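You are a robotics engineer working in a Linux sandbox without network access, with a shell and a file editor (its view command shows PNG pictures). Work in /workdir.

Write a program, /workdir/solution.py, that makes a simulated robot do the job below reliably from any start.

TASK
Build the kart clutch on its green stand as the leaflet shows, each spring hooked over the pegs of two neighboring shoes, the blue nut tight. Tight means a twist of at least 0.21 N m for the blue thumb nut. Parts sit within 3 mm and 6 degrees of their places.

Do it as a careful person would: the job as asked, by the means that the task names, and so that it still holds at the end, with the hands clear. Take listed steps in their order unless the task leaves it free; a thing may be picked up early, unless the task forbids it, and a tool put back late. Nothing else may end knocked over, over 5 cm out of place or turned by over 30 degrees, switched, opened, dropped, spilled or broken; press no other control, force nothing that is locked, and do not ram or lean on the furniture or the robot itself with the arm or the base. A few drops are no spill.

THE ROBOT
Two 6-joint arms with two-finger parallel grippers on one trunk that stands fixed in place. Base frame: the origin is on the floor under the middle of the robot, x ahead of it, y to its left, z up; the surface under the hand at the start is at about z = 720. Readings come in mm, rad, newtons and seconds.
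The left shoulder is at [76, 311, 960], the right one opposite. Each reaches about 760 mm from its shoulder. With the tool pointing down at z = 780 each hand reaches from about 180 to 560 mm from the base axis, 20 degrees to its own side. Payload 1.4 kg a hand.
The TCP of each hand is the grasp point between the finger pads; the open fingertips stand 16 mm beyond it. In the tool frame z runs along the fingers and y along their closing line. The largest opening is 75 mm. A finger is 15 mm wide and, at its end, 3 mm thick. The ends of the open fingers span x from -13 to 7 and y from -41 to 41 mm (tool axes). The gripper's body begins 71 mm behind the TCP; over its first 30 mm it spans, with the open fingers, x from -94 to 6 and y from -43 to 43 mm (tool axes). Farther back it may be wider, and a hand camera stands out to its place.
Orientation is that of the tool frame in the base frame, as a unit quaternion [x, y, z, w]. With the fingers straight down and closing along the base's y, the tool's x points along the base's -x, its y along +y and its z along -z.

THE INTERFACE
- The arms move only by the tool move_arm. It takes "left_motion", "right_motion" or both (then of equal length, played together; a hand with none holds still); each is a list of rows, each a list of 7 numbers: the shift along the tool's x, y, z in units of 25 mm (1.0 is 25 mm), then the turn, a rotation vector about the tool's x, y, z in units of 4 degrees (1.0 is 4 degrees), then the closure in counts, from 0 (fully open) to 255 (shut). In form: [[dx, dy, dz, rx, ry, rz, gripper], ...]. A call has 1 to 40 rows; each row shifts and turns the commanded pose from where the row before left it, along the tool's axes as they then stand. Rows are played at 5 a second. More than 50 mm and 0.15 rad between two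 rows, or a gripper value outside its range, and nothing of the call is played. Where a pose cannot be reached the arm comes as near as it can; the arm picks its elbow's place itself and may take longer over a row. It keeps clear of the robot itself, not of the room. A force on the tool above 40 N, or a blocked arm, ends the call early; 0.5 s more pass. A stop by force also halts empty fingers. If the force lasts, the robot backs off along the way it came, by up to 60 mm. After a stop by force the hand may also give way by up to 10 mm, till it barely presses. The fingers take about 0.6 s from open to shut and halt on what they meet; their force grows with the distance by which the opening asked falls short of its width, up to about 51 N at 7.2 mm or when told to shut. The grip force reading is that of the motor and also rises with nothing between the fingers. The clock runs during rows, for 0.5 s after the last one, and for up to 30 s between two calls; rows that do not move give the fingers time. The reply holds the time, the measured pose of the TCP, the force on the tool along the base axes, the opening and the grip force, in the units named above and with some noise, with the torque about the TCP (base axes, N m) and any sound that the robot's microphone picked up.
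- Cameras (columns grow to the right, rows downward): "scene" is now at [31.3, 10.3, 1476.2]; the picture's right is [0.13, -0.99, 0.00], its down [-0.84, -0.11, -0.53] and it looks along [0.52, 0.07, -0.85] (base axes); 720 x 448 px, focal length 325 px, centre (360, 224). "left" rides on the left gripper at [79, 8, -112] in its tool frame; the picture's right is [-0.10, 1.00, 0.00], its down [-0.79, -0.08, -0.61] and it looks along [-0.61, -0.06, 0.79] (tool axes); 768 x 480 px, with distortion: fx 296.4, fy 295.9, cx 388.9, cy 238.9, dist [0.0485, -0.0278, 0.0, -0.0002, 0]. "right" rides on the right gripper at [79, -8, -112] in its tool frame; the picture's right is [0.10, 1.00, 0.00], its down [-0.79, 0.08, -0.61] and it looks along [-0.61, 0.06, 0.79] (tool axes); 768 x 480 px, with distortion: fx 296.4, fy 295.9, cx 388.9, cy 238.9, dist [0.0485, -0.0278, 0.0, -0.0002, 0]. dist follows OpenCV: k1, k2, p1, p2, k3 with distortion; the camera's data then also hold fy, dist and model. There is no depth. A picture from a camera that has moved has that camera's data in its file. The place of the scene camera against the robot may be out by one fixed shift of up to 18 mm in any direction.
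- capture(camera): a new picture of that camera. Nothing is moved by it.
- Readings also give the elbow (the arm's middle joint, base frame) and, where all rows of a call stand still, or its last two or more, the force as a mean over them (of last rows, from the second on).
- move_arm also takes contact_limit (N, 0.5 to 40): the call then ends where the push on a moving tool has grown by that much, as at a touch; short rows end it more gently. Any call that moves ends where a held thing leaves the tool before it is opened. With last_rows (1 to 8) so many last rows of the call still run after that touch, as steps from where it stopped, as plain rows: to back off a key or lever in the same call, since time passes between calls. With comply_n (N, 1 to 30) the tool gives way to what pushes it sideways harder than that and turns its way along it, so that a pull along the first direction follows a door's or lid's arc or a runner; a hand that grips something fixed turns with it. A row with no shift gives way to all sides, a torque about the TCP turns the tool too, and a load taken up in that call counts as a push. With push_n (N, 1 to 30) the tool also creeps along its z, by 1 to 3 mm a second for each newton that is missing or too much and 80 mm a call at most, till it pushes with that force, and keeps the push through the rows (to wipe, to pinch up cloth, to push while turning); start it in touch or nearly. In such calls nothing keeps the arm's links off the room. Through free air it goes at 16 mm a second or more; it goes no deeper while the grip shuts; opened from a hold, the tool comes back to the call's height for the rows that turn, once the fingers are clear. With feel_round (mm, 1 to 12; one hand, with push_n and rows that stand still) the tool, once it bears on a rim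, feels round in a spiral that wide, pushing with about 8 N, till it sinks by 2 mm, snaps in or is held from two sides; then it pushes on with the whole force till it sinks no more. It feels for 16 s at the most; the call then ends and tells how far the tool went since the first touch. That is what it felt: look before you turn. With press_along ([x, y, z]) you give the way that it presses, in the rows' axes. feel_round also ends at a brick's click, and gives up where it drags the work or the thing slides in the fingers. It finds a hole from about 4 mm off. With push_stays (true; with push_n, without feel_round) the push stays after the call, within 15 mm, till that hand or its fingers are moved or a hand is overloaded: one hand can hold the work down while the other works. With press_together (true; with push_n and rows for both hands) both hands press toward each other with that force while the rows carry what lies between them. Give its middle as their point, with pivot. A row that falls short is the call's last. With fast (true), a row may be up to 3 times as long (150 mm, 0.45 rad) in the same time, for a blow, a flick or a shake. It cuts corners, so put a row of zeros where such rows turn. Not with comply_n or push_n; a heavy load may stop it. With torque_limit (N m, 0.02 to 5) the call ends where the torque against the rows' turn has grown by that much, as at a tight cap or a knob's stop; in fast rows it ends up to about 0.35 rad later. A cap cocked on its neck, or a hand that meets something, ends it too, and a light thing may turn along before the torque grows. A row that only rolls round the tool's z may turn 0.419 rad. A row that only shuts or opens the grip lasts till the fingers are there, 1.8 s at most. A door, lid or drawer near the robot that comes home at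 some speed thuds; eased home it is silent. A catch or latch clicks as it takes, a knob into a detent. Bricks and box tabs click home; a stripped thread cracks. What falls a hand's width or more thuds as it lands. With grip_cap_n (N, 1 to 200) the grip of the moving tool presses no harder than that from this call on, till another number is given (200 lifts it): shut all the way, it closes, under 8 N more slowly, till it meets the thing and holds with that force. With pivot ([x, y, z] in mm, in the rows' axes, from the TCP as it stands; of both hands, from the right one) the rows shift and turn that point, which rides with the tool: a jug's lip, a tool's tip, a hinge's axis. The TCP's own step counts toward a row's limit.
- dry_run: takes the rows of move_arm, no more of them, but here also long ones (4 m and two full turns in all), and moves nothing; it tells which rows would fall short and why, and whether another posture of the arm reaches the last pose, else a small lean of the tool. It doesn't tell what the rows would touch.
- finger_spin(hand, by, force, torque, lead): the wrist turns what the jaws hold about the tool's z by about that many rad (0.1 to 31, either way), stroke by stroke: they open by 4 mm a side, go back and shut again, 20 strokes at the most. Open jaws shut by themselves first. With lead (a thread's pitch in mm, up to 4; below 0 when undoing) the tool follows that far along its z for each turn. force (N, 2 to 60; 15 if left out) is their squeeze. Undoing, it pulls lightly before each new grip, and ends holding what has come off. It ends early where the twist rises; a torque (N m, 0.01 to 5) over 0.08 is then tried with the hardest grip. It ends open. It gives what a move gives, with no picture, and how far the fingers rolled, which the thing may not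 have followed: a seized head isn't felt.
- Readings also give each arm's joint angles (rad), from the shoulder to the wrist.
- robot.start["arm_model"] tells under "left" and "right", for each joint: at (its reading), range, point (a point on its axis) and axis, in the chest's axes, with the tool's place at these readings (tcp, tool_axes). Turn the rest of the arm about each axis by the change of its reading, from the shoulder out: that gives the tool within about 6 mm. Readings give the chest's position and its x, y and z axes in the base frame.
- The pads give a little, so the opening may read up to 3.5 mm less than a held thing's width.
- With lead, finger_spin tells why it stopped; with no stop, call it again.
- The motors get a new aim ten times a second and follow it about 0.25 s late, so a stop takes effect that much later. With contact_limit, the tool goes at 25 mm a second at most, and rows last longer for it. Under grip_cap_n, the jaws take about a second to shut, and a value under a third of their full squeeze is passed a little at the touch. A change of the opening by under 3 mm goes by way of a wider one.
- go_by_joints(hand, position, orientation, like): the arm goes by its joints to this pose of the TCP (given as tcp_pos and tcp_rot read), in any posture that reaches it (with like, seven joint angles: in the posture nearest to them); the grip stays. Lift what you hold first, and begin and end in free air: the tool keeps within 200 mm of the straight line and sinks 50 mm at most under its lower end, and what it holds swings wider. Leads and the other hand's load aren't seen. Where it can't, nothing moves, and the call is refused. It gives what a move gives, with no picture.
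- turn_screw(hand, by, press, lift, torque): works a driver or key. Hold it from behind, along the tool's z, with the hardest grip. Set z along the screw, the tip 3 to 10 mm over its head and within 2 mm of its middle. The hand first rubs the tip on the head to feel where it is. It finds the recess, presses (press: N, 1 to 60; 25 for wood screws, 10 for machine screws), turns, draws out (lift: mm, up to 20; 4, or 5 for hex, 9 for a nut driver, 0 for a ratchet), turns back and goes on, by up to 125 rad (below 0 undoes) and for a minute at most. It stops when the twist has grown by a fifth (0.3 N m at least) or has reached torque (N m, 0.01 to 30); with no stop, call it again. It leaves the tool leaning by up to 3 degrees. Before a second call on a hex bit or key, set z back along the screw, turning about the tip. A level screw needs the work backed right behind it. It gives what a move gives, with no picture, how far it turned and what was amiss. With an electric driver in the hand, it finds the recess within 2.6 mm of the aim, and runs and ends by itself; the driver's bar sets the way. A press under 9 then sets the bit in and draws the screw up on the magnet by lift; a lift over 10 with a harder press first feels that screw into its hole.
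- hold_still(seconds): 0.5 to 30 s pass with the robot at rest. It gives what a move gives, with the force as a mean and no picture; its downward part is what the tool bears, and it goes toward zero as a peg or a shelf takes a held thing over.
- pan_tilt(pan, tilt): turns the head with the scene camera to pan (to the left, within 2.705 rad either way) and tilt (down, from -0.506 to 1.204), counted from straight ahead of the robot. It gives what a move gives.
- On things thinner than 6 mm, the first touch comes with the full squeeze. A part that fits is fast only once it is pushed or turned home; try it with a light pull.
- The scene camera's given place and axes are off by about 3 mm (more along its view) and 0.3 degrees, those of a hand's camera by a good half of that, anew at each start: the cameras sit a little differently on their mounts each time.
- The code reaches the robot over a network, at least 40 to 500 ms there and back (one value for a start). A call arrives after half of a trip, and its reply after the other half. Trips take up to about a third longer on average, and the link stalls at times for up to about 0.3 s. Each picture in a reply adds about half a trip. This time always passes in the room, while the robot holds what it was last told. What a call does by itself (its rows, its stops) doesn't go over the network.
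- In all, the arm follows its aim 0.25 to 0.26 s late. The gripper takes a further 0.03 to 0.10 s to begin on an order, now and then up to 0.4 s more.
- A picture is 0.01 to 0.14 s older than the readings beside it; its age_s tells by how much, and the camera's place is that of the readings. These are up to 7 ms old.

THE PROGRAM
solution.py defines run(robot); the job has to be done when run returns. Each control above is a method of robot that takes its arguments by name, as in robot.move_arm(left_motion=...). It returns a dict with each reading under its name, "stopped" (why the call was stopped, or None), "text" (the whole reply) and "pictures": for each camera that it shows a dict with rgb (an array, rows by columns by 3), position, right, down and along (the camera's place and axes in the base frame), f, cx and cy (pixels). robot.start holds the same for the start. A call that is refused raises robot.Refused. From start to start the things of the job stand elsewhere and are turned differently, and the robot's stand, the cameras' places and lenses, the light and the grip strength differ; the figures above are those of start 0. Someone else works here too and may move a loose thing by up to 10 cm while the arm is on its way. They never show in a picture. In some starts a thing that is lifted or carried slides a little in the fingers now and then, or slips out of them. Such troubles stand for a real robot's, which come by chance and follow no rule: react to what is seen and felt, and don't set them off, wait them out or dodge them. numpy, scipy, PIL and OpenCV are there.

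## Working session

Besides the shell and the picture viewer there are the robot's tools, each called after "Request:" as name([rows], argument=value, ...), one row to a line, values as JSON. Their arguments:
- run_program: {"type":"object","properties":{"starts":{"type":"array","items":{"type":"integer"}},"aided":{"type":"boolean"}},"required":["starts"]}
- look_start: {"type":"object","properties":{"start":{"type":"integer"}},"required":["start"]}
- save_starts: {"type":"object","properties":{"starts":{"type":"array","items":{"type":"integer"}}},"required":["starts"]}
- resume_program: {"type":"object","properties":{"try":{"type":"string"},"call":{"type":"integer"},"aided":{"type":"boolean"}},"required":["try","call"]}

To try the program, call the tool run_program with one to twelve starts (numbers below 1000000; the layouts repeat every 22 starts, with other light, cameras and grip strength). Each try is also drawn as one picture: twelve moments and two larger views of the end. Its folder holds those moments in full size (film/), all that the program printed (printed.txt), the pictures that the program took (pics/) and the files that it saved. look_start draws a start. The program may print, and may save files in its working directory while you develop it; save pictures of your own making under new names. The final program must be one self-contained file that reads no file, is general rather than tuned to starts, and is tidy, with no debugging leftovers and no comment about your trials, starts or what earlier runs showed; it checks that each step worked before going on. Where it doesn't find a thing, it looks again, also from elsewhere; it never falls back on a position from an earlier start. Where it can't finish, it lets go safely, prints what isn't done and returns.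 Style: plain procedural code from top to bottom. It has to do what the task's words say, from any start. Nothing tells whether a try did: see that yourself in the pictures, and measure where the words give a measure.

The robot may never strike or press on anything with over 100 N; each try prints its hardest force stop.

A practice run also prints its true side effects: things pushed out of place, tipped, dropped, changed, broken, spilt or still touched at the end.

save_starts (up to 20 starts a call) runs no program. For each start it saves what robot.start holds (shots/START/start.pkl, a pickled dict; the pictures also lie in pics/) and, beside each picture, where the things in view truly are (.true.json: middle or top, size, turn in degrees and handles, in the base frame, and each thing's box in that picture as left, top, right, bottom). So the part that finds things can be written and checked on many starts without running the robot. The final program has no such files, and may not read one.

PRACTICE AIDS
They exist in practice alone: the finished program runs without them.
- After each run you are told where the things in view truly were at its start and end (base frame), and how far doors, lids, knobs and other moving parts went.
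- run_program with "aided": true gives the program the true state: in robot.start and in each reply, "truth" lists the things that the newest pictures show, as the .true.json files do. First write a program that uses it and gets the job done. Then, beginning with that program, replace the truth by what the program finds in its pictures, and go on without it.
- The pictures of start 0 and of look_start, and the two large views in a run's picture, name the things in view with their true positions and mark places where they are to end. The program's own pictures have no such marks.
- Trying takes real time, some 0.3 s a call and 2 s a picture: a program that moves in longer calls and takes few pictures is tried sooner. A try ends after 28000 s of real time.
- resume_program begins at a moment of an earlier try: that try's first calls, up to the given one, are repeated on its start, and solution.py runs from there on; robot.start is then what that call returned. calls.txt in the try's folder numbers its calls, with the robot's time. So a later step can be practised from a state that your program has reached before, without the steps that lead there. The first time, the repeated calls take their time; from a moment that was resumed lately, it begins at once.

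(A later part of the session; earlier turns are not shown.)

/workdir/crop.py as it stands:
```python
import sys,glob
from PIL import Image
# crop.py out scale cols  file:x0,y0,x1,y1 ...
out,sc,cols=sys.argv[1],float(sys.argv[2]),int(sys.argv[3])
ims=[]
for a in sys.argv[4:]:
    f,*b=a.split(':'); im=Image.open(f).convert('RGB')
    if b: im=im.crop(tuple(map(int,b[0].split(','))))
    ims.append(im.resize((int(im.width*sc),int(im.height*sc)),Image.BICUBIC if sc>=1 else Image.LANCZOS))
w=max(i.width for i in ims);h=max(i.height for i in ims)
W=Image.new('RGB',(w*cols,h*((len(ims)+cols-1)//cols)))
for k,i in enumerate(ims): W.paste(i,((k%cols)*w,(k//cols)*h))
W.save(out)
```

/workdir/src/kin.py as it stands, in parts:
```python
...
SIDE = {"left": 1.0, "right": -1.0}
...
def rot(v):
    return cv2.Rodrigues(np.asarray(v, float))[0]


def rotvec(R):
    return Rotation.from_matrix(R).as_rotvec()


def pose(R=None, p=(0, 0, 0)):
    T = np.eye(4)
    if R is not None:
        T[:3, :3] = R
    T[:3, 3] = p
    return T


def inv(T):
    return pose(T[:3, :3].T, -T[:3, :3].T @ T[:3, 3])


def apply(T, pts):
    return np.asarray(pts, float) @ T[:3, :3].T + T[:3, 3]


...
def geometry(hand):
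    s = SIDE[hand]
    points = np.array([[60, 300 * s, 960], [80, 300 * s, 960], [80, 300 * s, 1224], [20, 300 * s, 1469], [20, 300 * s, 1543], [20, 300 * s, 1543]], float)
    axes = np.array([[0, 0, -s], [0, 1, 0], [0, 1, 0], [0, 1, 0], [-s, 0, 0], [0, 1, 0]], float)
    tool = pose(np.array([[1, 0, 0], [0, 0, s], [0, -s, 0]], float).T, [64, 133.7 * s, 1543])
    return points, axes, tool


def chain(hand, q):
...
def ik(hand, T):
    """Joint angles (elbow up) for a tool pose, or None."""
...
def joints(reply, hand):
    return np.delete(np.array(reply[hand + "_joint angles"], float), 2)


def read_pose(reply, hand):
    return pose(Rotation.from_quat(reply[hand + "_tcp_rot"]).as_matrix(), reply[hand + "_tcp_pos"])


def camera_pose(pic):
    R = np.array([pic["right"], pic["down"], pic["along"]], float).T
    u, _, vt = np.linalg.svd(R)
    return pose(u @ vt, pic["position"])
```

```bash
cd /workdir; cat > t3.py <<'E'
import sys,pickle; sys.path.insert(0,'src')
from kin import *
np.set_printoptions(precision=2,suppress=True,linewidth=170)
for s in (0,3):
    log,fr=pickle.load(open(f'runs/005_start{s}/log2.pkl','rb'))
    for f in fr[:12]:
        print(f[2],joints(f[3],'left')-f[2],f[3]['stopped'],[ (k,v) for k,v in f[3].items() if 'short' in k or 'note' in k or 'reach' in k])
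    k=[i for i,f in enumerate(fr) if abs(joints(f[3],'left')-f[2]).max()>0.08][0]
    print(fr[k][3]['text'])
E
python3 t3.py
```

```text
[-0.13  0.14  2.14  0.77  1.57  1.16] [-0.01 -0.01 -0.01  0.01  0.   -0.01] None []
[ 0.63  0.5   1.52  1.14  1.42 -0.02] [-0.01 -0.02  0.01 -0.01  0.01  0.01] None []
[ 0.39 -0.32  2.44  0.85  1.58 -1.34] [ 0.    0.01 -0.02  0.01 -0.02  0.01] None []
[ 0.03 -0.07  2.32  0.66  1.65 -0.76] [ 0.01 -0.01  0.02  0.01 -0.02 -0.02] None []
[-0.1  -0.94  2.78  0.8   1.64  0.13] [ 0.07  0.4  -0.22 -0.09 -0.   -0.42] None [('left hand out of reach, approached as far as the arm can', "row 5 (row 5: the arm would meet the robot's body; short by 9.0 mm and 0.07 rad)")]
[ 0.15 -0.88  2.78  0.83  1.58  0.66] [-0.19  0.34 -0.21 -0.1   0.05 -0.94] None [('left hand out of reach, approached as far as the arm can', "row 1 (row 1: the arm would meet the robot's body; short by 23.0 mm and 0.122 rad)")]
[0.34 0.27 1.9  0.64 1.42 0.16] [ 0.28  0.13  0.05  0.08  0.28 -0.4 ] None []
[-0.07  0.48  1.68  0.97  1.68  1.04] [ 0.37  0.15 -0.22  0.05  0.38 -0.32] None []
[ 0.52 -0.09  2.39  0.52  1.44  0.07] [ 0.09  0.11  0.04  0.15  0.23 -0.57] None []
[0.06 0.76 1.2  1.12 1.71 0.48] [ 0.38  0.16 -0.14  0.02  0.36 -0.3 ] None []
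[ 0.67  0.52  1.61  1.02  1.49 -0.28] [ 0.29  0.1   0.32 -0.08  0.32 -0.29] None []
[ 0.07  0.19  2.03  0.52  1.62 -1.38] [ 0.31  0.19 -0.12  0.04  0.24 -0.44] None []
t: 14.2
left_tcp_pos: [244.7, 329.0, 897.5]
left_tcp_rot: [0.117, 0.972, 0.062, 0.193]
left_ft_force: [2.7, -2.2, 1.9]
left_wrist_torque: [0.0, -0.08, -0.1]
left_opening: 75.0
left_grasp_force: 0.1
left_joint angles: [-0.035, -0.543, 0.0, 2.562, 0.719, 1.632, -0.286]
left_elbow: [-58.0, 295.9, 1185.4]
left hand out of reach, approached as far as the arm can: row 5 (row 5: the arm would meet the robot's body; short by 9.0 mm and 0.07 rad)
right_tcp_pos: [270.5, -457.0, 984.0]
right_tcp_rot: [0.006, 1.0, -0.002, -0.004]
right_ft_force: [0.0, -0.4, -0.4]
right_wrist_torque: [0.01, -0.02, 0.0]
right_opening: 74.9
right_grasp_force: 0.0
right_joint angles: [-0.55, 0.106, 0.0, 1.698, 1.34, 1.58, -0.536]
right_elbow: [100.8, -323.4, 1222.0]
left joints allow a turn about the tool's z of: [1.92, 0.0]
chest position: [-0.2, 0.1, 959.9]
chest axes: [[1.0, 0.0, 0.0], [0.0, 1.0, 0.0], [0.0, 0.0, 1.0]]
head pan, tilt: [0.133, 1.018]
[-0.13  0.14  2.14  0.77  1.57  1.16] [ 0.   -0.01 -0.01  0.01  0.   -0.02] None []
[ 0.63  0.5   1.52  1.14  1.42 -0.02] [-0.   -0.02  0.02 -0.01  0.01  0.01] None []
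[ 0.39 -0.32  2.44  0.85  1.58 -1.34] [-0.    0.01 -0.02  0.02 -0.02  0.  ] None []
[ 0.03 -0.07  2.32  0.66  1.65 -0.76] [ 0.   -0.01  0.02  0.02 -0.01 -0.01] None []
[-0.1  -0.94  2.78  0.8   1.64  0.13] [ 0.07  0.4  -0.23 -0.07  0.   -0.41] None [('left hand out of reach, approached as far as the arm can', "row 5 (row 5: the arm would meet the robot's body; short by 9.0 mm and 0.07 rad)")]
[ 0.15 -0.88  2.78  0.83  1.58  0.66] [-0.18  0.33 -0.22 -0.09  0.06 -0.93] None [('left hand out of reach, approached as far as the arm can', "row 1 (row 1: the arm would meet the robot's body; short by 22.0 mm and 0.122 rad)")]
[0.34 0.27 1.9  0.64 1.42 0.16] [ 0.28  0.12  0.06  0.08  0.27 -0.41] None []
[-0.07  0.48  1.68  0.97  1.68  1.04] [ 0.36  0.16 -0.25  0.06  0.38 -0.31] None []
[ 0.52 -0.09  2.39  0.52  1.44  0.07] [ 0.09  0.12  0.03  0.15  0.23 -0.58] None []
[0.06 0.76 1.2  1.12 1.71 0.48] [ 0.38  0.16 -0.14  0.02  0.36 -0.31] None []
[ 0.67  0.52  1.61  1.02  1.49 -0.28] [ 0.28  0.1   0.31 -0.08  0.31 -0.3 ] None []
[ 0.07  0.19  2.03  0.52  1.62 -1.38] [ 0.32  0.18 -0.12  0.04  0.24 -0.43] None []
t: 17.0
left_tcp_pos: [244.3, 328.9, 899.7]
left_tcp_rot: [0.117, 0.972, 0.064, 0.192]
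left_ft_force: [3.0, -1.2, 2.0]
left_wrist_torque: [0.0, -0.1, -0.03]
left_opening: 75.0
left_grasp_force: 0.1
left_joint angles: [-0.028, -0.546, 0.0, 2.553, 0.731, 1.641, -0.281]
left_elbow: [-57.0, 298.1, 1184.9]
left hand out of reach, approached as far as the arm can: row 5 (row 5: the arm would meet the robot's body; short by 9.0 mm and 0.07 rad)
right_tcp_pos: [270.5, -446.7, 982.2]
right_tcp_rot: [0.007, 1.0, -0.001, -0.009]
right_ft_force: [0.0, 0.0, 0.2]
right_wrist_torque: [-0.02, -0.02, -0.01]
right_opening: 74.8
right_grasp_force: 0.1
right_joint angles: [-0.518, 0.094, 0.0, 1.721, 1.339, 1.581, -0.504]
right_elbow: [99.2, -322.5, 1222.7]
left joints allow a turn about the tool's z of: [1.92, 0.0]
chest position: [-0.1, -0.1, 959.9]
chest axes: [[1.0, 0.0, 0.0], [0.0, 1.0, 0.0], [0.0, 0.0, 1.0]]
head pan, tilt: [0.049, 1.096]
```

```bash
cd /workdir; cat > ba0.py <<'E'
import sys,pickle,time; sys.path.insert(0,'src')
from kin import *
from scipy.optimize import least_squares
from scipy.sparse import lil_matrix
np.set_printoptions(precision=2,suppress=True,linewidth=170)
def K(p): return np.array([[p['f'],0,p['cx']],[0,p.get('fy',p['f']),p['cy']],[0,0,1.]])
def project(p,C,X):
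    x=apply(inv(C),X); u=x[:,:2]/np.maximum(x[:,2:],1e-3)
    d=p.get('dist',np.zeros(5)); r2=np.minimum((u**2).sum(1,keepdims=True),2.6)
    v=u*(1+d[0]*r2+d[1]*r2**2)
    v[:,0]+=d[3]*(r2[:,0]+2*u[:,0]**2); v[:,1]+=2*d[3]*u[:,0]*u[:,1]
    return v*[p['f'],p.get('fy',p['f'])]+[p['cx'],p['cy']]
def rays(p,uv):
    n=cv2.undistortPointsIter(np.asarray(uv,float).reshape(-1,1,2),K(p),np.asarray(p.get('dist',np.zeros(5)),float),None,None,(3,30,1e-9)).reshape(-1,2)
    return np.c_[n,np.ones(len(n))]
def hit(C,d,z):
    w=d@C[:3,:3].T; return C[:3,3]+w*((z-C[2,3])/w[:,2:])
X0,Y0,RES=170,-650,1.0
def ortho(p,C,z=720):
    xs,ys=np.meshgrid(np.arange(X0,760,RES),np.arange(Y0,650,RES))
    X=np.c_[xs.ravel(),ys.ravel(),np.full(xs.size,z)]
    x=apply(inv(C),X); uv=project(p,C,X)
    ok=(x[:,2]>0)&(np.linalg.norm(x[:,:2],axis=1)<1.55*x[:,2])&(np.linalg.norm(x,axis=1)<520)&(uv[:,0]>3)&(uv[:,0]<764)&(uv[:,1]>3)&(uv[:,1]<476)
    ok&=~((uv[:,1]>185)&(abs(uv[:,0]-389)<255))
    g=cv2.cvtColor(p['rgb'],cv2.COLOR_RGB2GRAY).astype(np.float32)
    o=cv2.remap(np.log(g+5),uv[:,0].reshape(xs.shape).astype(np.float32),uv[:,1].reshape(xs.shape).astype(np.float32),cv2.INTER_LINEAR)
    o=cv2.GaussianBlur(o,(0,0),0.8)-cv2.GaussianBlur(o,(0,0),5)
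    ok=cv2.erode(ok.reshape(xs.shape).astype(np.uint8),np.ones((9,9),np.uint8))
    return np.clip(o,-.12,.12)*ok,ok
if __name__=='__main__':
    s=int(sys.argv[1])
    log,fr=pickle.load(open(f'runs/005_start{s}/log2.pkl','rb'))
    P=[l[3] for l in log]; C=[camera_pose(p) for p in P]
    sift=cv2.SIFT_create(1500,contrastThreshold=0.015)
    F=[]
    for p,c in zip(P,C):
        o,ok=ortho(p,c); im=np.clip(o*1000+128,0,255).astype(np.uint8)
        kp,de=sift.detectAndCompute(im,ok)
        if not kp: F.append(None); continue
        xy=np.array([k.pt for k in kp])*RES+[X0,Y0]
        F.append((xy,de,rays(p,project(p,c,np.c_[xy,np.full(len(xy),720)]))))
        if len(F) in(1,2,3): cv2.imwrite(f'v/o{len(F)}.png',im)
    bf=cv2.BFMatcher(); M=[]
    for i in range(len(P)):
        for j in range(i):
            if F[i] is None or F[j] is None or len(F[i][0])<9 or len(F[j][0])<9: continue
            m=[(a.queryIdx,a.trainIdx) for a,b in bf.knnMatch(F[i][1],F[j][1],k=2) if a.distance<0.75*b.distance]
            m=np.array([x for x in m if np.linalg.norm(F[i][0][x[0]]-F[j][0][x[1]])<70])
            if len(m)<15: continue
            H,inl=cv2.findHomography(F[i][0][m[:,0]],F[j][0][m[:,1]],cv2.RANSAC,1.0)
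            if H is None or inl.sum()<15: continue
            m=m[inl.ravel()>0]; M.append((i,j,F[i][2][m[:,0]],F[j][2][m[:,1]]))
    print(len(M),np.median([len(m[2]) for m in M]),[len(f[0]) if f else 0 for f in F])
    pickle.dump(M,open(f'v/M{s}.pkl','wb'))
E
time python3 ba0.py 0; python3 ba0.py 3; python3 crop.py v/a.png 0.6 3 v/o1.png v/o2.png v/o3.png
```

```text
799 40.0 [1192, 1347, 958, 1187, 1431, 1386, 1125, 1291, 822, 1368, 799, 1316, 1253, 1035, 971, 1196, 1316, 1232, 1498, 1125, 1248, 1196, 1381, 1066, 904, 1499, 1415, 1099, 1140, 1498, 1498, 1295, 1478, 1485, 1501, 1501, 1431, 1500, 1500, 1200, 1497, 1499, 1496, 1500, 1501, 1499, 1497, 1500, 1354, 1499, 1499, 1499, 1500, 1497, 1498, 1498, 1337, 1293, 1497, 1498]
619 37.0 [947, 1079, 769, 879, 1095, 1113, 995, 1023, 750, 1143, 754, 1186, 1024, 906, 820, 1007, 1189, 1335, 745, 873, 1388, 1461, 573, 804, 951, 146, 685, 1129, 650, 1413, 1496, 1294, 1358, 1394, 1498, 1500, 1291, 1332, 1495, 1224, 1500, 1451, 1447, 1493, 1437, 1497, 1496, 1499, 1328, 1498, 1497, 1498, 1500, 1498, 1493, 1496, 1236, 1230, 1495, 1498]
real	1m32.325s
user	2m44.560s
sys	0m4.501s
```

View /workdir/v/a.png

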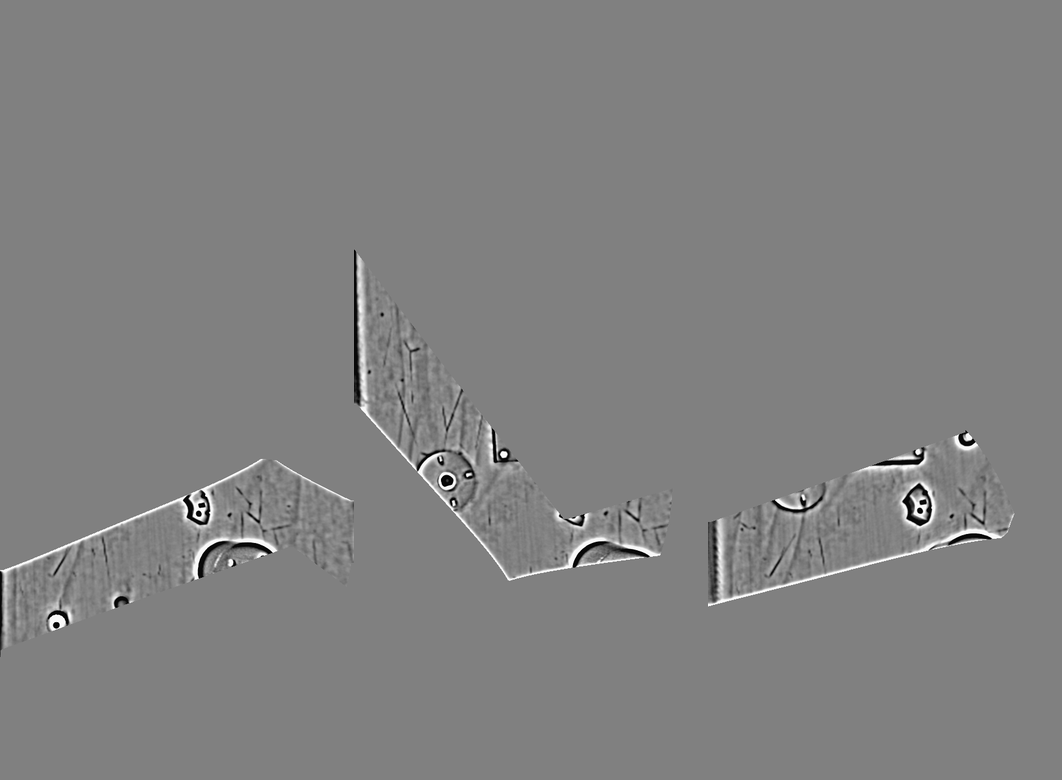

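```bash
cd /workdir; cat > ba1.py <<'E'
from ba0 import *
def skew(v):
    return np.stack([np.stack([0*v[:,0],-v[:,2],v[:,1]],1),np.stack([v[:,2],0*v[:,0],-v[:,0]],1),np.stack([-v[:,1],v[:,0],0*v[:,0]],1)],1)
def hitJ(C,d):
    w=d@C[:3,:3].T; t=(720-C[2,3])/w[:,2:]; X=C[:3,3]+w*t
    Pm=np.eye(3)[None,:2]-(w[:,:2]/w[:,2:])[:,:,None]*np.array([0,0,1.])[None,None]
    J=np.concatenate([Pm,-Pm@skew(w*t)],2)
    return X[:,:2],J,np.linalg.norm(w*t,axis=1)**2/(C[2,3]-720)/296
def solve(C0,M):
    C=[c.copy() for c in C0];n=len(C)
    for it in range(25):
        H=np.zeros((6*n,6*n));g=np.zeros(6*n);E=[]
        sc=max(0.5,20*0.6**it)
        for i,j,a,b in M:
            Xa,Ja,sa=hitJ(C[i],a);Xb,Jb,sb=hitJ(C[j],b);s=np.hypot(sa,sb)/1.4
            r=(Xa-Xb)/s[:,None];e=np.linalg.norm(r,axis=1);E.append(e)
            w=1/(1+(e/sc)**2)**2/0.4**2*min(1,60/len(e))
            J=np.concatenate([Ja,-Jb],2)/s[:,None,None];idx=np.r_[6*i:6*i+6,6*j:6*j+6]
            H[np.ix_(idx,idx)]+=np.einsum('n,nak,nal->kl',w,J,J);g[idx]+=np.einsum('n,nak,na->k',w,J,r)
        Hd=H.copy()
        # gauge: mean offsets and scale
        for i in range(n):
            d=np.r_[C[i][:3,3]-C0[i][:3,3],rotvec(C[i][:3,:3]@C0[i][:3,:3].T)];W=np.array([1/5.**2]*3+[1/.05**2]*3)
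            H[6*i:6*i+6,6*i:6*i+6]+=np.diag(W);g[6*i:6*i+6]+=W*d
        x=-np.linalg.solve(H,g)
        for i in range(n): C[i]=pose(rot(x[6*i+3:6*i+6])@C[i][:3,:3],C[i][:3,3]+x[6*i:6*i+3])
    print('median resid px',np.median(np.concatenate(E)))
    return C,Hd
for s in (0,3):
    log,fr=pickle.load(open(f'runs/005_start{s}/log2.pkl','rb'))
    P=[l[3] for l in log]; C0=[camera_pose(p) for p in P]
    C,H=solve(C0,pickle.load(open(f'v/M{s}.pkl','rb')))
    pickle.dump((C,H),open(f'v/C{s}.pkl','wb'))
    for i in list(range(0,10))+list(range(30,40)):
        l=log[i];T=read_pose(l[2],l[1]);Tt=C[i]@inv(C0[i])@T;D=inv(T)@Tt
        print(l[1],joints(l[2],l[1]),'tool d',D[:3,3],np.degrees(rotvec(D[:3,:3])),'base',Tt[:3,3]-T[:3,3])
E
time python3 ba1.py
```

```text
median resid px 0.24403243162888033
left [-0.14  0.13  2.13  0.78  1.57  1.15] tool d [3.12 5.33 2.46] [ 2.38 -1.99  3.12] base [-5.69 -1.45 -3.11]
left [ 0.62  0.48  1.53  1.14  1.44 -0.01] tool d [-6.68 -2.03  6.83] [-1.21 -2.87  3.32] base [ 3.65 -6.23 -6.58]
left [ 0.39 -0.31  2.43  0.86  1.56 -1.33] tool d [-12.33   2.14   2.77] [-2.78  0.01  3.39] base [  0.67 -12.67  -1.78]
left [ 0.04 -0.09  2.34  0.67  1.63 -0.78] tool d [-5.57 -5.7   1.22] [-2.3  -1.66  3.29] base [ 0.03 -7.89 -1.67]
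left [-0.04 -0.54  2.56  0.72  1.63 -0.29] tool d [-1.68 -5.82  0.53] [-1.4  -2.67  3.4 ] base [ 0.53 -6.   -0.85]
left [-0.04 -0.54  2.56  0.72  1.63 -0.27] tool d [-1.51 -6.12  0.78] [-1.33 -2.67  3.31] base [ 0.48 -6.23 -1.14]
left [ 0.62  0.4   1.96  0.72  1.7  -0.24] tool d [-6.93 -3.16  2.35] [-1.61 -2.25  2.65] base [ 2.48 -7.14 -2.52]
left [0.29 0.63 1.46 1.02 2.06 0.72] tool d [ 5.4  -2.76 -1.57] [ 1.16 -2.08  2.19] base [-3.77 -4.83 -1.32]
left [ 0.62  0.02  2.43  0.67  1.68 -0.5 ] tool d [-11.15  -2.34   2.68] [-2.1  -2.01  2.65] base [  3.04 -10.83  -3.24]
left [0.45 0.92 1.06 1.14 2.06 0.18] tool d [ 0.97 -6.09 -1.87] [-0.22 -2.17  2.25] base [-2.61 -5.77 -1.24]
right [0.6  1.03 0.7  1.19 1.56 0.38] tool d [-1.29  0.06  7.11] [-1.1   1.27  5.87] base [ 2.43  1.25 -6.69]
right [-0.12  0.09  2.12  0.82  1.58 -1.4 ] tool d [-11.5   -1.39   8.72] [-0.82 -2.21  6.25] base [ 5.55 10.44 -8.38]
right [ 0.37  0.26  1.94  0.8   1.55 -0.95] tool d [-2.94  1.01  7.24] [-1.29 -1.06  6.15] base [ 0.55  3.61 -6.98]
right [-0.07  0.16  2.06  0.8   1.63 -1.  ] tool d [-12.15   1.41   8.18] [-1.56 -1.7   6.32] base [ 7.09  9.99 -8.14]
right [0.13 0.64 1.41 1.27 1.58 1.07] tool d [-8.74 11.02  3.88] [-0.79  1.41  6.4 ] base [13.19 -0.77 -6.19]
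right [ 0.06  0.19  2.02  0.5   1.66 -1.09] tool d [-9.73  4.87 10.36] [-1.61 -1.85  6.2 ] base [  4.19  10.23 -10.18]
right [ 0.23  0.14  2.15  0.67  1.5  -1.  ] tool d [-3.79 -0.36  7.06] [-1.28 -1.2   6.34] base [ 2.62  4.23 -6.3 ]
right [-0.02 -0.65  2.85  0.3   1.72 -0.91] tool d [-11.83   4.76  13.06] [-1.82 -1.94  6.14] base [11.86  9.9  -9.72]
right [ 0.21  0.72  1.35  1.24  1.55 -0.1 ] tool d [-10.49   2.11   4.89] [-1.54 -0.1   6.41] base [ 8.4   5.09 -6.48]
right [-0.33  0.5   1.64  1.12  1.62  1.03] tool d [ 0.02 17.37  3.98] [-1.01  2.21  6.  ] base [16.29  3.63 -6.24]
median resid px 0.2365973622439089
left [-0.13  0.14  2.12  0.78  1.58  1.15] tool d [ 3.36 -8.66  0.38] [ 2.01  1.49 -2.11] base [ 7.32 -5.73  0.27]
left [ 0.62  0.48  1.54  1.14  1.44 -0.01] tool d [-4.88 -3.5   4.18] [ 1.71 -1.29 -2.34] base [ 1.53 -6.12 -3.71]
left [ 0.38 -0.31  2.42  0.87  1.56 -1.34] tool d [-8.42 -0.39  4.49] [-0.6  -2.6  -2.18] base [-1.01 -8.56 -4.12]
left [ 0.04 -0.08  2.33  0.68  1.64 -0.77] tool d [-9.07 -6.83  3.76] [ 0.88 -2.65 -2.2 ] base [  2.21 -11.05  -3.98]
left [-0.03 -0.55  2.55  0.73  1.64 -0.28] tool d [ -7.03 -10.01   3.38] [ 1.73 -2.02 -2.1 ] base [  5.6  -11.16  -2.28]
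left [-0.03 -0.55  2.56  0.73  1.64 -0.27] tool d [ -6.88 -10.08   3.49] [ 1.78 -2.04 -2.13] base [  5.62 -11.12  -2.4 ]
left [ 0.62  0.4   1.96  0.71  1.69 -0.24] tool d [-4.03 -4.66  3.84] [ 1.56 -1.29 -2.68] base [-0.39 -5.85 -4.29]
left [0.29 0.64 1.43 1.03 2.06 0.72] tool d [ 2.6  -9.81  2.14] [ 2.23  0.78 -2.6 ] base [ 2.53 -8.05 -6.02]
left [ 0.61  0.03  2.42  0.68  1.68 -0.51] tool d [-6.71 -3.65  3.51] [ 1.22 -1.85 -2.65] base [-0.05 -7.36 -4.05]
left [0.44 0.92 1.05 1.14 2.06 0.17] tool d [-0.75 -9.03  4.51] [ 2.26 -0.31 -2.73] base [-0.13 -6.11 -8.07]
right [0.6  1.02 0.73 1.18 1.56 0.38] tool d [ 2.61 -0.97  5.18] [-1.3   0.89  1.9 ] base [-1.42 -0.81 -5.65]
right [-0.13  0.08  2.13  0.82  1.58 -1.41] tool d [-6.66  3.75  4.69] [-0.35 -2.36  2.21] base [-1.15  7.36 -4.99]
right [ 0.36  0.27  1.94  0.8   1.55 -0.96] tool d [0.75 3.47 4.22] [-1.01 -1.3   2.29] base [-3.04  0.39 -4.58]
right [-0.07  0.16  2.07  0.79  1.63 -1.  ] tool d [-6.16  6.    4.54] [-1.24 -2.16  2.24] base [-0.5   8.19 -5.22]
right [0.12 0.64 1.41 1.27 1.58 1.07] tool d [-2.56  7.57  1.81] [-1.55  1.4   2.49] base [ 7.21  2.32 -3.13]
right [ 0.06  0.18  2.04  0.49  1.65 -1.1 ] tool d [-3.77  7.76  4.71] [-1.19 -1.78  2.04] base [-2.88  6.33 -6.95]
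right [ 0.23  0.14  2.15  0.67  1.5  -1.01] tool d [-0.36  2.52  4.05] [-0.86 -1.45  2.29] base [-1.61  1.6  -4.2 ]
right [-0.04 -0.67  2.86  0.31  1.71 -0.93] tool d [-7.12  7.83  5.7 ] [-1.24 -1.82  1.86] base [ 3.03  9.4  -6.85]
right [ 0.21  0.71  1.37  1.22  1.55 -0.1 ] tool d [-3.43  2.88  3.15] [-1.97 -0.68  2.46] base [ 1.85  3.73 -3.56]
right [-0.33  0.51  1.65  1.11  1.62  1.03] tool d [ 4.74 10.33  1.2 ] [-1.69  2.2   2.06] base [ 8.82  6.83 -2.49]
real	0m23.036s
user	0m22.659s
sys	0m0.476s
```

```bash
cd /workdir; cat > ba2.py <<'E'
from ba0 import *
def grav(h,q):
    T,P,A=chain(h,q)
    # masses: upper arm, forearm, wrist, gripper
    cs=[(1,(P[1]+P[2])/2,1.4),(2,(P[2]+P[3])/2,1.0),(3,(P[3]+P[4])/2,0.5),(5,T[:3,3]-110*T[:3,2]-40*T[:3,0],1.0)]
    return np.array([sum(np.cross(c-P[j],[0,0,-9.81*m])@A[j] for k,c,m in cs if k>=j) for j in range(6)])/1e3
def mount(log,h):
    Ms=[inv(read_pose(l[2],h))@camera_pose(l[3]) for l in log if l[1]==h]
    return pose(Rotation.from_matrix([m[:3,:3] for m in Ms]).mean().as_matrix(),np.mean([m[:3,3] for m in Ms],0))
def tw(x): return pose(rot(x[3:]),x[:3])
def fk2(h,q,geo):
    points, axes, tool = geometry(h);T=np.eye(4)
    for p,a,an,g in zip(points,axes,q,geo):
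        R=rot(a*an);T=T@pose(None,p)@tw(g)@pose(R)@pose(None,-p)
    return T@tool
for s in (0,3):
    log,fr=pickle.load(open(f'runs/005_start{s}/log2.pkl','rb'))
    C,H=pickle.load(open(f'v/C{s}.pkl','rb'))
    Mo={h:mount(log,h) for h in SIDE}
    Q=[ik(l[1],camera_pose(l[3])@inv(Mo[l[1]])) for l in log]
    G=[grav(l[1],q) for l,q in zip(log,Q)]
    D=[np.clip((Q[i]-Q[i-1])/0.03,-1,1) for i in range(len(Q))]
    use=[i for i in range(len(Q)) if H[6*i+2,6*i+2]>20]
    names=dict(off=6,flex=6,back=6,cam=6,gain=6,geo=36,ecc=12)
    pri=dict(off=[.05]*6,flex=[.01]*6,back=[.01]*6,cam=[2]*3+[.004]*3,gain=[.02]*6,geo=([1.]*3+[.005]*3)*6,ecc=[.02]*12)
    for on in (['off','cam'],['off','cam','flex'],['off','cam','flex','back'],['off','cam','flex','back','gain'],['off','cam','flex','back','geo'],['off','cam','flex','back','ecc'],list(names)):
        def un(x):
            o={};k=0
            for h in SIDE:
                o[h]={}
                for n in names:
                    if n in on: o[h][n]=x[k:k+names[n]]*pri[n];k+=names[n]
                    else: o[h][n]=np.zeros(names[n])
            return o,x[k:]
        def err(x):
            o,g=un(x);E=[]
            for i in use:
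                h=log[i][1];m=o[h];q=Q[i]
                c=fk2(h,q+m['off']+m['flex']*G[i]+m['back']*D[i]+m['gain']*q+m['ecc'][:6]*np.sin(q)+m['ecc'][6:]*np.cos(q),m['geo'].reshape(6,6))@Mo[h]@tw(m['cam'])
                t=pose(rot([0,0,g[2]*.01]),[g[0],g[1],0])@C[i];t[:3,3]=[400,0,720]+(t[:3,3]-[400,0,720])*(1+g[3]*.01)
                E.append(np.r_[c[:3,3]-t[:3,3],rotvec(c[:3,:3]@t[:3,:3].T)])
            return np.array(E)
        f=lambda x:np.r_[(err(x)/([.4]*3+[.0015]*3)).ravel(),x[:-4]]
        r=least_squares(f,np.zeros(2*sum(names[n] for n in on)+4),loss='soft_l1',max_nfev=8)
        E=err(r.x);o,g=un(r.x)
        print(s,on,'mad mm',1.48*np.median(abs(E[:,:3]),0),'mrad',1480*np.median(abs(E[:,3:]),0),'gauge',g)
        if len(on) in(4,7):
            for h in SIDE:
                for n in on:
                    if n!='geo':print('    ',h,n,o[h][n]*(1e3 if n!='cam' else np.array([1,1,1,1e3,1e3,1e3])))
E
time python3 ba2.py
```

```text
0 ['off', 'cam'] mad mm [2.2  1.38 0.7 ] mrad [6.05 3.81 4.32] gauge [ 1.07  4.96 -3.07  1.45]
0 ['off', 'cam', 'flex'] mad mm [3.51 3.8  1.52] mrad [7.34 5.39 4.16] gauge [ 0.01 -0.05 -0.53  0.49]
0 ['off', 'cam', 'flex', 'back'] mad mm [3.29 2.94 1.28] mrad [6.93 5.21 2.96] gauge [ 0.02 -0.01 -0.56  0.53]
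     left off [ 24.33 -20.56  12.94 -51.05  12.17 -35.59]
     left cam [-0.07  0.04  0.26 -0.3  -0.16  0.21]
     left flex [0.   0.92 2.7  0.54 0.14 0.  ]
     left back [-1.68  0.37 -0.1  -0.59 -0.16 -1.2 ]
     right off [-17.97  26.8  -10.9   -5.14 -34.42  94.33]
     right cam [ 0.05  0.33  0.4  -0.03 -0.38  0.43]
     right flex [-0.   -0.18 -1.04  0.78  0.22 -0.  ]
     right back [-2.85 -2.23  0.1  -0.52 -3.04 -1.02]
0 ['off', 'cam', 'flex', 'back', 'gain'] mad mm [3.22 3.26 1.36] mrad [6.81 4.27 4.21] gauge [ 0.01 -0.02 -0.55  0.49]
0 ['off', 'cam', 'flex', 'back', 'geo'] mad mm [3.26 3.59 1.33] mrad [7.11 5.59 3.5 ] gauge [ 0.02 -0.01 -0.54  0.49]
0 ['off', 'cam', 'flex', 'back', 'ecc'] mad mm [3.32 2.6  1.26] mrad [6.2  4.96 8.17] gauge [ 0.06  0.41 -1.16  0.88]
0 ['off', 'flex', 'back', 'cam', 'gain', 'geo', 'ecc'] mad mm [2.2  1.63 0.65] mrad [3.75 3.85 1.56] gauge [ 0.14  1.1  -1.68  1.23]
     left off [ 17.6  -19.28  -2.53 -36.6   15.09 -48.01]
     left flex [ 0.   -0.12  4.82  4.86  0.81  0.05]
     left back [-3.15 -0.22  0.89  0.16 -0.2  -1.95]
     left cam [ 0.52  1.31  0.39 -0.47 -0.89 -0.6 ]
     left gain [ 1.32  7.17  2.24 -8.86 -3.06  0.91]
     left ecc [ 2.18  7.25  0.51 -5.75  4.93  0.64  4.15 -3.23 -3.24 -0.15  6.35 -2.86]
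     right off [-24.92   3.47  -6.78  -4.14 -19.32  95.26]
     right flex [0.   0.36 3.76 1.7  0.61 0.01]
     right back [-3.38 -2.67 -2.68  0.4  -4.98 -1.28]
     right cam [-0.18  1.26  0.9   0.07 -1.04  0.04]
     right gain [ 0.24 -1.09 -3.77 -3.67 -8.97 -1.29]
     right ecc [ 0.2  -1.37 -1.2  -0.09 -3.64  0.14 -3.68  3.23 -0.85  4.15  4.13 -1.44]
3 ['off', 'cam'] mad mm [1.17 1.23 1.08] mrad [4.42 4.16 3.72] gauge [-0.07  0.04 -0.2   1.06]
3 ['off', 'cam', 'flex'] mad mm [0.81 1.17 0.66] mrad [4.75 3.12 3.8 ] gauge [-0.45  0.02 -0.44  1.23]
3 ['off', 'cam', 'flex', 'back'] mad mm [0.69 0.77 0.65] mrad [3.99 3.3  2.5 ] gauge [-0.33  0.07 -0.51  1.08]
     left off [ -6.96 -11.24   9.33 -25.41 -38.81  29.78]
     left cam [-1.24  0.3  -0.15 -1.06 -0.08  0.46]
     left flex [0.   1.02 0.01 3.2  0.15 0.04]
     left back [-2.36 -1.08 -0.63 -1.36 -0.74 -1.03]
     right off [-23.62  -8.95 -14.08  -8.78 -35.12  21.88]
     right cam [ 2.24 -0.5  -0.8  -0.79  1.22 -0.25]
     right flex [0.   0.85 4.77 4.37 0.68 0.04]
     right back [-2.81 -1.77 -1.76 -1.42 -4.27 -1.17]
3 ['off', 'cam', 'flex', 'back', 'gain'] mad mm [1.06 1.02 0.82] mrad [3.72 3.14 2.61] gauge [-0.    0.02 -0.21  0.72]
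3 ['off', 'cam', 'flex', 'back', 'geo'] mad mm [0.64 0.61 0.61] mrad [3.87 2.39 2.33] gauge [-0.28  0.04 -0.37  1.08]
3 ['off', 'cam', 'flex', 'back', 'ecc'] mad mm [0.57 0.51 0.52] mrad [4.99 3.47 2.46] gauge [-0.37  0.03 -0.51  0.93]
3 ['off', 'flex', 'back', 'cam', 'gain', 'geo', 'ecc'] mad mm [0.92 0.88 0.75] mrad [3.46 2.6  2.52] gauge [-0.04  0.01 -0.22  0.72]
     left off [ -4.83  -5.08   5.89 -19.5  -23.34  30.88]
     left flex [ 0.    0.22  1.08  0.51 -0.09  0.01]
     left back [-1.13 -0.84 -0.17 -0.67 -0.95  0.03]
     left cam [-0.73  0.32  0.22 -0.45  0.07  0.27]
     left gain [-4.81  1.78 -0.6  -4.72 -4.74 -0.7 ]
     left ecc [-3.97  1.72  2.26 -3.91 -4.1   0.31  1.89 -0.36  1.89 -0.8  -1.05  0.57]
     right off [-13.31  -3.3    1.38  -6.4  -21.64  24.14]
     right flex [-0.    0.35  2.35  0.89  0.18  0.  ]
     right back [-2.27 -1.   -0.78 -0.08 -2.69 -0.1 ]
     right cam [ 0.69 -0.09 -0.05 -0.33  0.28 -0.02]
     right gain [-2.24 -0.03 -1.13 -3.39 -6.48 -1.12]
     right ecc [-2.15 -0.38 -0.74 -2.06 -3.52 -0.58 -1.6  -0.44  0.76  1.43  1.04  0.61]
real	6m12.576s
user	6m21.576s
sys	0m0.449s
```

```bash
cd /workdir; cat > ba3.py <<'E'
from ba0 import *
src=open('ba2.py').read(); exec(src[:src.index('for s in (0,3)')])
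def sk(v): return np.array([[0,-v[2],v[1]],[v[2],0,-v[0]],[-v[1],v[0],0]])
for s in (0,3):
    log,fr=pickle.load(open(f'runs/005_start{s}/log2.pkl','rb'))
    C,H=pickle.load(open(f'v/C{s}.pkl','rb'))
    Mo={h:mount(log,h) for h in SIDE}
    Q=[ik(l[1],camera_pose(l[3])@inv(Mo[l[1]])) for l in log]
    G=[grav(l[1],q) for l,q in zip(log,Q)]
    D=[np.clip((Q[i]-Q[i-1])/0.03,-1,1) for i in range(len(Q))]
    n=len(Q);off={h:np.zeros(6) for h in SIDE}
    def design(on):
        y=[];A=[];Js=[]
        for i in range(n):
            h=log[i][1];q=Q[i];T,P,Ax=chain(h,q+off[h]);c=T@Mo[h];p=c[:3,3]
            J=np.r_[np.cross(Ax,p-P).T,Ax.T];Js.append(J)
            y.append(np.r_[C[i][:3,3]-p,rotvec(C[i][:3,:3]@c[:3,:3].T)]+J@off[h])
            R=c[:3,:3];Z=np.zeros((3,3))
            geo=[]
            for j in range(6):
                Rj=chain(h,np.r_[(q+off[h])[:j],np.zeros(6-j)])[0][:3,:3]@geometry(h)[2][:3,:3].T
                geo.append(np.block([[Rj*1.,-sk(p-P[j])@Rj*.005],[Z,Rj*.005]]))
            B=dict(off=J*.05,flex=J*G[i]*.005,back=J*D[i]*.004,cam=np.block([[R*1.5,Z],[Z,R*.004]]),gain=J*q*.01,geo=np.hstack(geo),
                   ecc=np.c_[J*np.sin(q),J*np.cos(q)]*.01,ecc2=np.c_[J*np.sin(2*q),J*np.cos(2*q)]*.004,base=geo[0]*3,
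                   play=J*np.tanh(G[i]/0.15)*.005)
            b=np.hstack([B[k] for k in on]);z=np.zeros_like(b)
            A.append(np.hstack([b,z] if h=='left' else [z,b]))
        return np.vstack(A),np.concatenate(y),Js,[(k,B[k].shape[1]) for k in on]
    def fit(on,sig):
        A,y,Js,sz=design(on)
        from scipy.linalg import block_diag
        N=block_diag(*[J@J.T*sig**2+np.diag([.1**2]*3+[.0003**2]*3) for J in Js])
        S=np.linalg.inv(H+1e-6*np.eye(6*n))*2+N
        Kk=S+A@A.T;a=np.linalg.solve(Kk,y);x=A.T@a
        return 0.5*y@a+0.5*np.linalg.slogdet(Kk)[1],x,sz
    for it in range(2):
        _,x,_=fit(['off','cam'],.003);off={'left':x[:6]*.05,'right':x[12:18]*.05}
    b=['off','cam']
    for on in (b,b+['flex'],b+['back'],b+['flex','back'],b+['flex','back','play'],b+['flex','back','base'],b+['flex','back','geo'],b+['flex','back','gain'],b+['flex','back','ecc'],b+['flex','back','ecc','ecc2'],b+['flex','back','geo','ecc','play']):
        print(s,on[2:],np.array([fit(on,sg)[0] for sg in (.0002,.0005,.001,.002,.004)]))
    _,x,sz=fit(b+['flex','back','play'],.001);k=0
    for h in SIDE:
        for nm,m in sz: print('   ',h,nm,x[k:k+m]*dict(off=50,cam=np.array([1.5]*3+[4]*3),flex=5,back=4,play=5)[nm]);k+=m
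E
time python3 ba3.py
```

```text
0 [] [9326.6  2921.77  353.04 -561.18 -717.73]
0 ['flex'] [6576.39 1940.01   31.31 -634.49 -726.27]
0 ['back'] [5774.99 1639.57  -68.18 -671.51 -736.22]
0 ['flex', 'back'] [4123.83 1035.35 -269.92 -715.08 -739.23]
0 ['flex', 'back', 'play'] [3828.67  943.   -301.67 -725.12 -741.24]
0 ['flex', 'back', 'base'] [2042.9   -34.66 -744.3  -879.3  -783.42]
0 ['flex', 'back', 'geo'] [1767.79  -98.28 -740.73 -861.55 -769.83]
0 ['flex', 'back', 'gain'] [3705.7   844.15 -354.87 -739.75 -738.98]
0 ['flex', 'back', 'ecc'] [3127.71  704.66 -378.62 -738.11 -735.49]
0 ['flex', 'back', 'ecc', 'ecc2'] [2899.86  625.97 -400.63 -738.11 -731.49]
0 ['flex', 'back', 'geo', 'ecc', 'play'] [1392.43 -193.8  -753.02 -851.94 -758.84]
    left off [ 26.99 -18.43  20.54 -54.94  13.44 -68.52]
    left cam [ 0.56  0.57 -0.1  -1.28 -2.06 -1.64]
    left flex [ 0.    0.92 -0.7   2.81  6.67  0.66]
    left back [-3.57 -0.94 -1.16 -0.56 -0.33 -1.1 ]
    left play [ 0.   -0.18  0.21  4.33 -2.62  4.29]
    right off [-33.28 -14.27   6.58  -4.73 -29.86 112.69]
    right cam [-0.33  0.87  1.96 -1.46 -0.7   0.67]
    right flex [ 0.    1.11  2.01  4.14 -7.09  0.42]
    right back [-2.26 -1.61 -2.37 -1.02 -3.06 -0.94]
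    right play [ 0.   -0.17  0.07  3.82  2.17  2.8 ]
3 [] [6810.35 2230.82  251.56 -502.11 -643.42]
3 ['flex'] [4222.53 1305.71  -41.95 -565.19 -649.93]
3 ['back'] [4227.93 1155.01 -125.03 -600.99 -659.67]
3 ['flex', 'back'] [2329.85  505.43 -328.1  -644.99 -663.81]
3 ['flex', 'back', 'play'] [2083.96  418.11 -354.99 -651.59 -664.22]
3 ['flex', 'back', 'base'] [-376.58 -814.32 -913.36 -862.54 -731.43]
3 ['flex', 'back', 'geo'] [-462.   -803.63 -880.69 -833.02 -712.18]
3 ['flex', 'back', 'gain'] [1738.55  268.75 -421.89 -676.9  -667.66]
3 ['flex', 'back', 'ecc'] [1431.41  184.04 -436.82 -674.71 -664.23]
3 ['flex', 'back', 'ecc', 'ecc2'] [1234.75  103.16 -462.3  -675.82 -660.52]
3 ['flex', 'back', 'geo', 'ecc', 'play'] [-596.31 -827.77 -873.92 -818.64 -699.37]
    left off [ -6.81 -16.73  23.88 -25.58 -37.68  29.59]
    left cam [-1.24  0.2  -0.79 -1.83 -0.11  1.04]
    left flex [ 0.    1.44 -2.46  7.02  1.14  0.3 ]
    left back [-2.45 -1.11 -0.71 -0.36 -1.5  -1.05]
    left play [ 0.   -0.14  0.24  2.09  0.47  1.8 ]
    right off [-21.36 -12.62 -12.76  -8.75 -33.57  24.06]
    right cam [ 2.11 -0.61 -1.43 -1.48  2.13 -0.43]
    right flex [ 0.    1.    5.37  0.75 -7.34  0.49]
    right back [-2.79 -1.72 -3.12 -1.5  -3.13 -1.02]
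    right play [ 0.   -0.04 -0.13  4.49  2.49  3.25]
real	0m20.544s
user	0m34.344s
sys	0m0.925s
```

```bash
cd /workdir; python3 - <<'E'
s=open('ba3.py').read()
s=s.replace("base=geo[0]*3,","base=geo[0]*[3,3,3,4,4,4],bend=np.hstack([np.r_[np.cross(w,p-P[0]),w][:,None]*G[i][1]*.002 for w in [Ax[1]]]),scale=np.r_[p-[400,0,720],0,0,0][:,None]*.01,")
s=s[:s.index("    b=['off','cam']")]
s=s.replace("fit(['off','cam'],.003);off={'left':x[:6]*.05,'right':x[12:18]*.05}","fit(['off','cam','base'],.003);off={'left':x[:6]*.05,'right':x[18:24]*.05}")
s+='''    b=['off','cam','base'];fb=['flex','back']
    for on in (b,b+['flex'],b+['back'],b+fb,b+fb+['play'],b+fb+['bend'],b+fb+['scale'],b+fb+['geo'],b+fb+['gain'],b+fb+['ecc'],b+fb+['ecc2'],b+fb+['geo','ecc','play','scale']):
        print(s,on[3:],np.array([fit(on,sg)[0] for sg in (.0002,.0005,.001,.002,.004)]))
    _,x,sz=fit(b+['flex','back','play','scale'],.001);k=0
    for h in SIDE:
        for nm,m in sz: print('   ',h,nm,x[k:k+m]*dict(off=50,cam=np.array([1.5]*3+[4]*3),flex=5,back=4,play=5,scale=1,base=np.array([3,3,3,20,20,20]))[nm]);k+=m
'''
open('ba4.py','w').write(s)
E
python3 ba4.py
```

```text
0 [] [5744.53 1277.2  -313.57 -768.58 -768.9 ]
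0 ['flex'] [3987.61  584.95 -562.99 -839.12 -781.88]
0 ['back'] [2917.02  356.38 -587.23 -832.78 -775.43]
0 ['flex', 'back'] [2053.81  -27.85 -741.13 -877.63 -782.23]
0 ['flex', 'back', 'play'] [1787.58 -110.57 -767.11 -885.15 -783.97]
0 ['flex', 'back', 'bend'] [2051.85  -28.34 -740.9  -877.37 -782.03]
0 ['flex', 'back', 'scale'] [1946.63  -43.56 -741.85 -876.39 -780.98]
0 ['flex', 'back', 'geo'] [1767.64 -100.73 -744.71 -865.29 -772.08]
0 ['flex', 'back', 'gain'] [2001.31  -36.03 -733.34 -866.56 -773.22]
0 ['flex', 'back', 'ecc'] [1659.8  -110.67 -741.86 -862.13 -769.37]
0 ['flex', 'back', 'ecc2'] [1655.27 -122.85 -748.55 -865.27 -771.69]
0 ['flex', 'back', 'geo', 'ecc', 'play', 'scale'] [1314.18 -209.2  -758.11 -855.04 -760.33]
    left off [ 14.8  -11.99   6.66 -42.18   9.51 -65.69]
    left cam [ 0.38  1.04 -0.69 -1.3  -1.88 -1.32]
    left base [-3.13  2.76 -3.08 -0.42 -9.33 -2.37]
    left flex [ 0.    0.91 -0.07  1.96 11.25  0.17]
    left back [-2.87 -0.64 -0.78 -0.88 -0.47 -1.28]
    left play [ 0.   -0.12  0.07  4.21 -2.49  1.09]
    left scale [-1.45]
    right off [-15.8    9.54   7.54  -3.9  -33.89 116.64]
    right cam [ 0.04  0.88  1.65 -0.51 -0.1   0.76]
    right base [  3.13  -2.76   0.26  -0.02 -20.55  -2.53]
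    right flex [ 0.    0.94  0.57  3.06 -0.1   0.26]
    right back [-2.12 -1.   -0.21 -0.77 -1.85 -1.36]
    right play [0.   0.1  0.08 3.18 3.41 1.71]
    right scale [-1.51]
3 [] [1897.47  111.07 -599.21 -788.07 -727.54]
3 ['flex'] [1001.48 -315.74 -762.51 -832.63 -733.35]
3 ['back'] [  94.2  -570.5  -810.87 -833.56 -728.4 ]
3 ['flex', 'back'] [-371.63 -812.67 -912.38 -861.66 -730.5 ]
3 ['flex', 'back', 'play'] [-507.2  -863.01 -930.77 -866.81 -730.89]
3 ['flex', 'back', 'bend'] [-384.69 -814.44 -912.31 -861.42 -730.31]
3 ['flex', 'back', 'scale'] [-400.76 -820.9  -913.49 -860.56 -729.01]
3 ['flex', 'back', 'geo'] [-474.17 -816.55 -892.16 -841.86 -717.28]
3 ['flex', 'back', 'gain'] [-403.81 -807.11 -898.82 -848.8  -720.69]
3 ['flex', 'back', 'ecc'] [-484.71 -822.83 -896.16 -842.81 -716.47]
3 ['flex', 'back', 'ecc2'] [-506.21 -831.71 -899.86 -845.21 -718.82]
3 ['flex', 'back', 'geo', 'ecc', 'play', 'scale'] [-612.74 -839.53 -883.52 -825.89 -703.18]
    left off [ -7.56   6.31   2.86 -24.36 -43.91  30.36]
    left cam [-1.66  0.5  -1.29 -1.89 -0.1   1.5 ]
    left base [ -0.38   3.32   0.34   2.9  -14.32   1.21]
    left flex [0.   0.63 0.4  4.1  1.58 0.48]
    left back [-1.72 -0.75 -0.43 -0.4  -0.88 -1.35]
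    left play [0.   0.05 0.03 2.11 2.88 3.14]
    left scale [-0.69]
    right off [-13.97   9.74  -1.2   -0.35 -40.93  29.88]
    right cam [ 2.47 -0.2  -2.41 -0.65  3.01 -0.09]
    right base [  0.38  -3.32  -2.11  -4.38 -21.88  -2.23]
    right flex [ 0.    0.95  0.2   2.52 -0.1   0.49]
    right back [-2.63 -1.17 -0.38 -1.56 -1.61 -1.33]
    right play [ 0.   -0.19 -0.01  3.07  3.08  3.25]
    right scale [-0.89]
```

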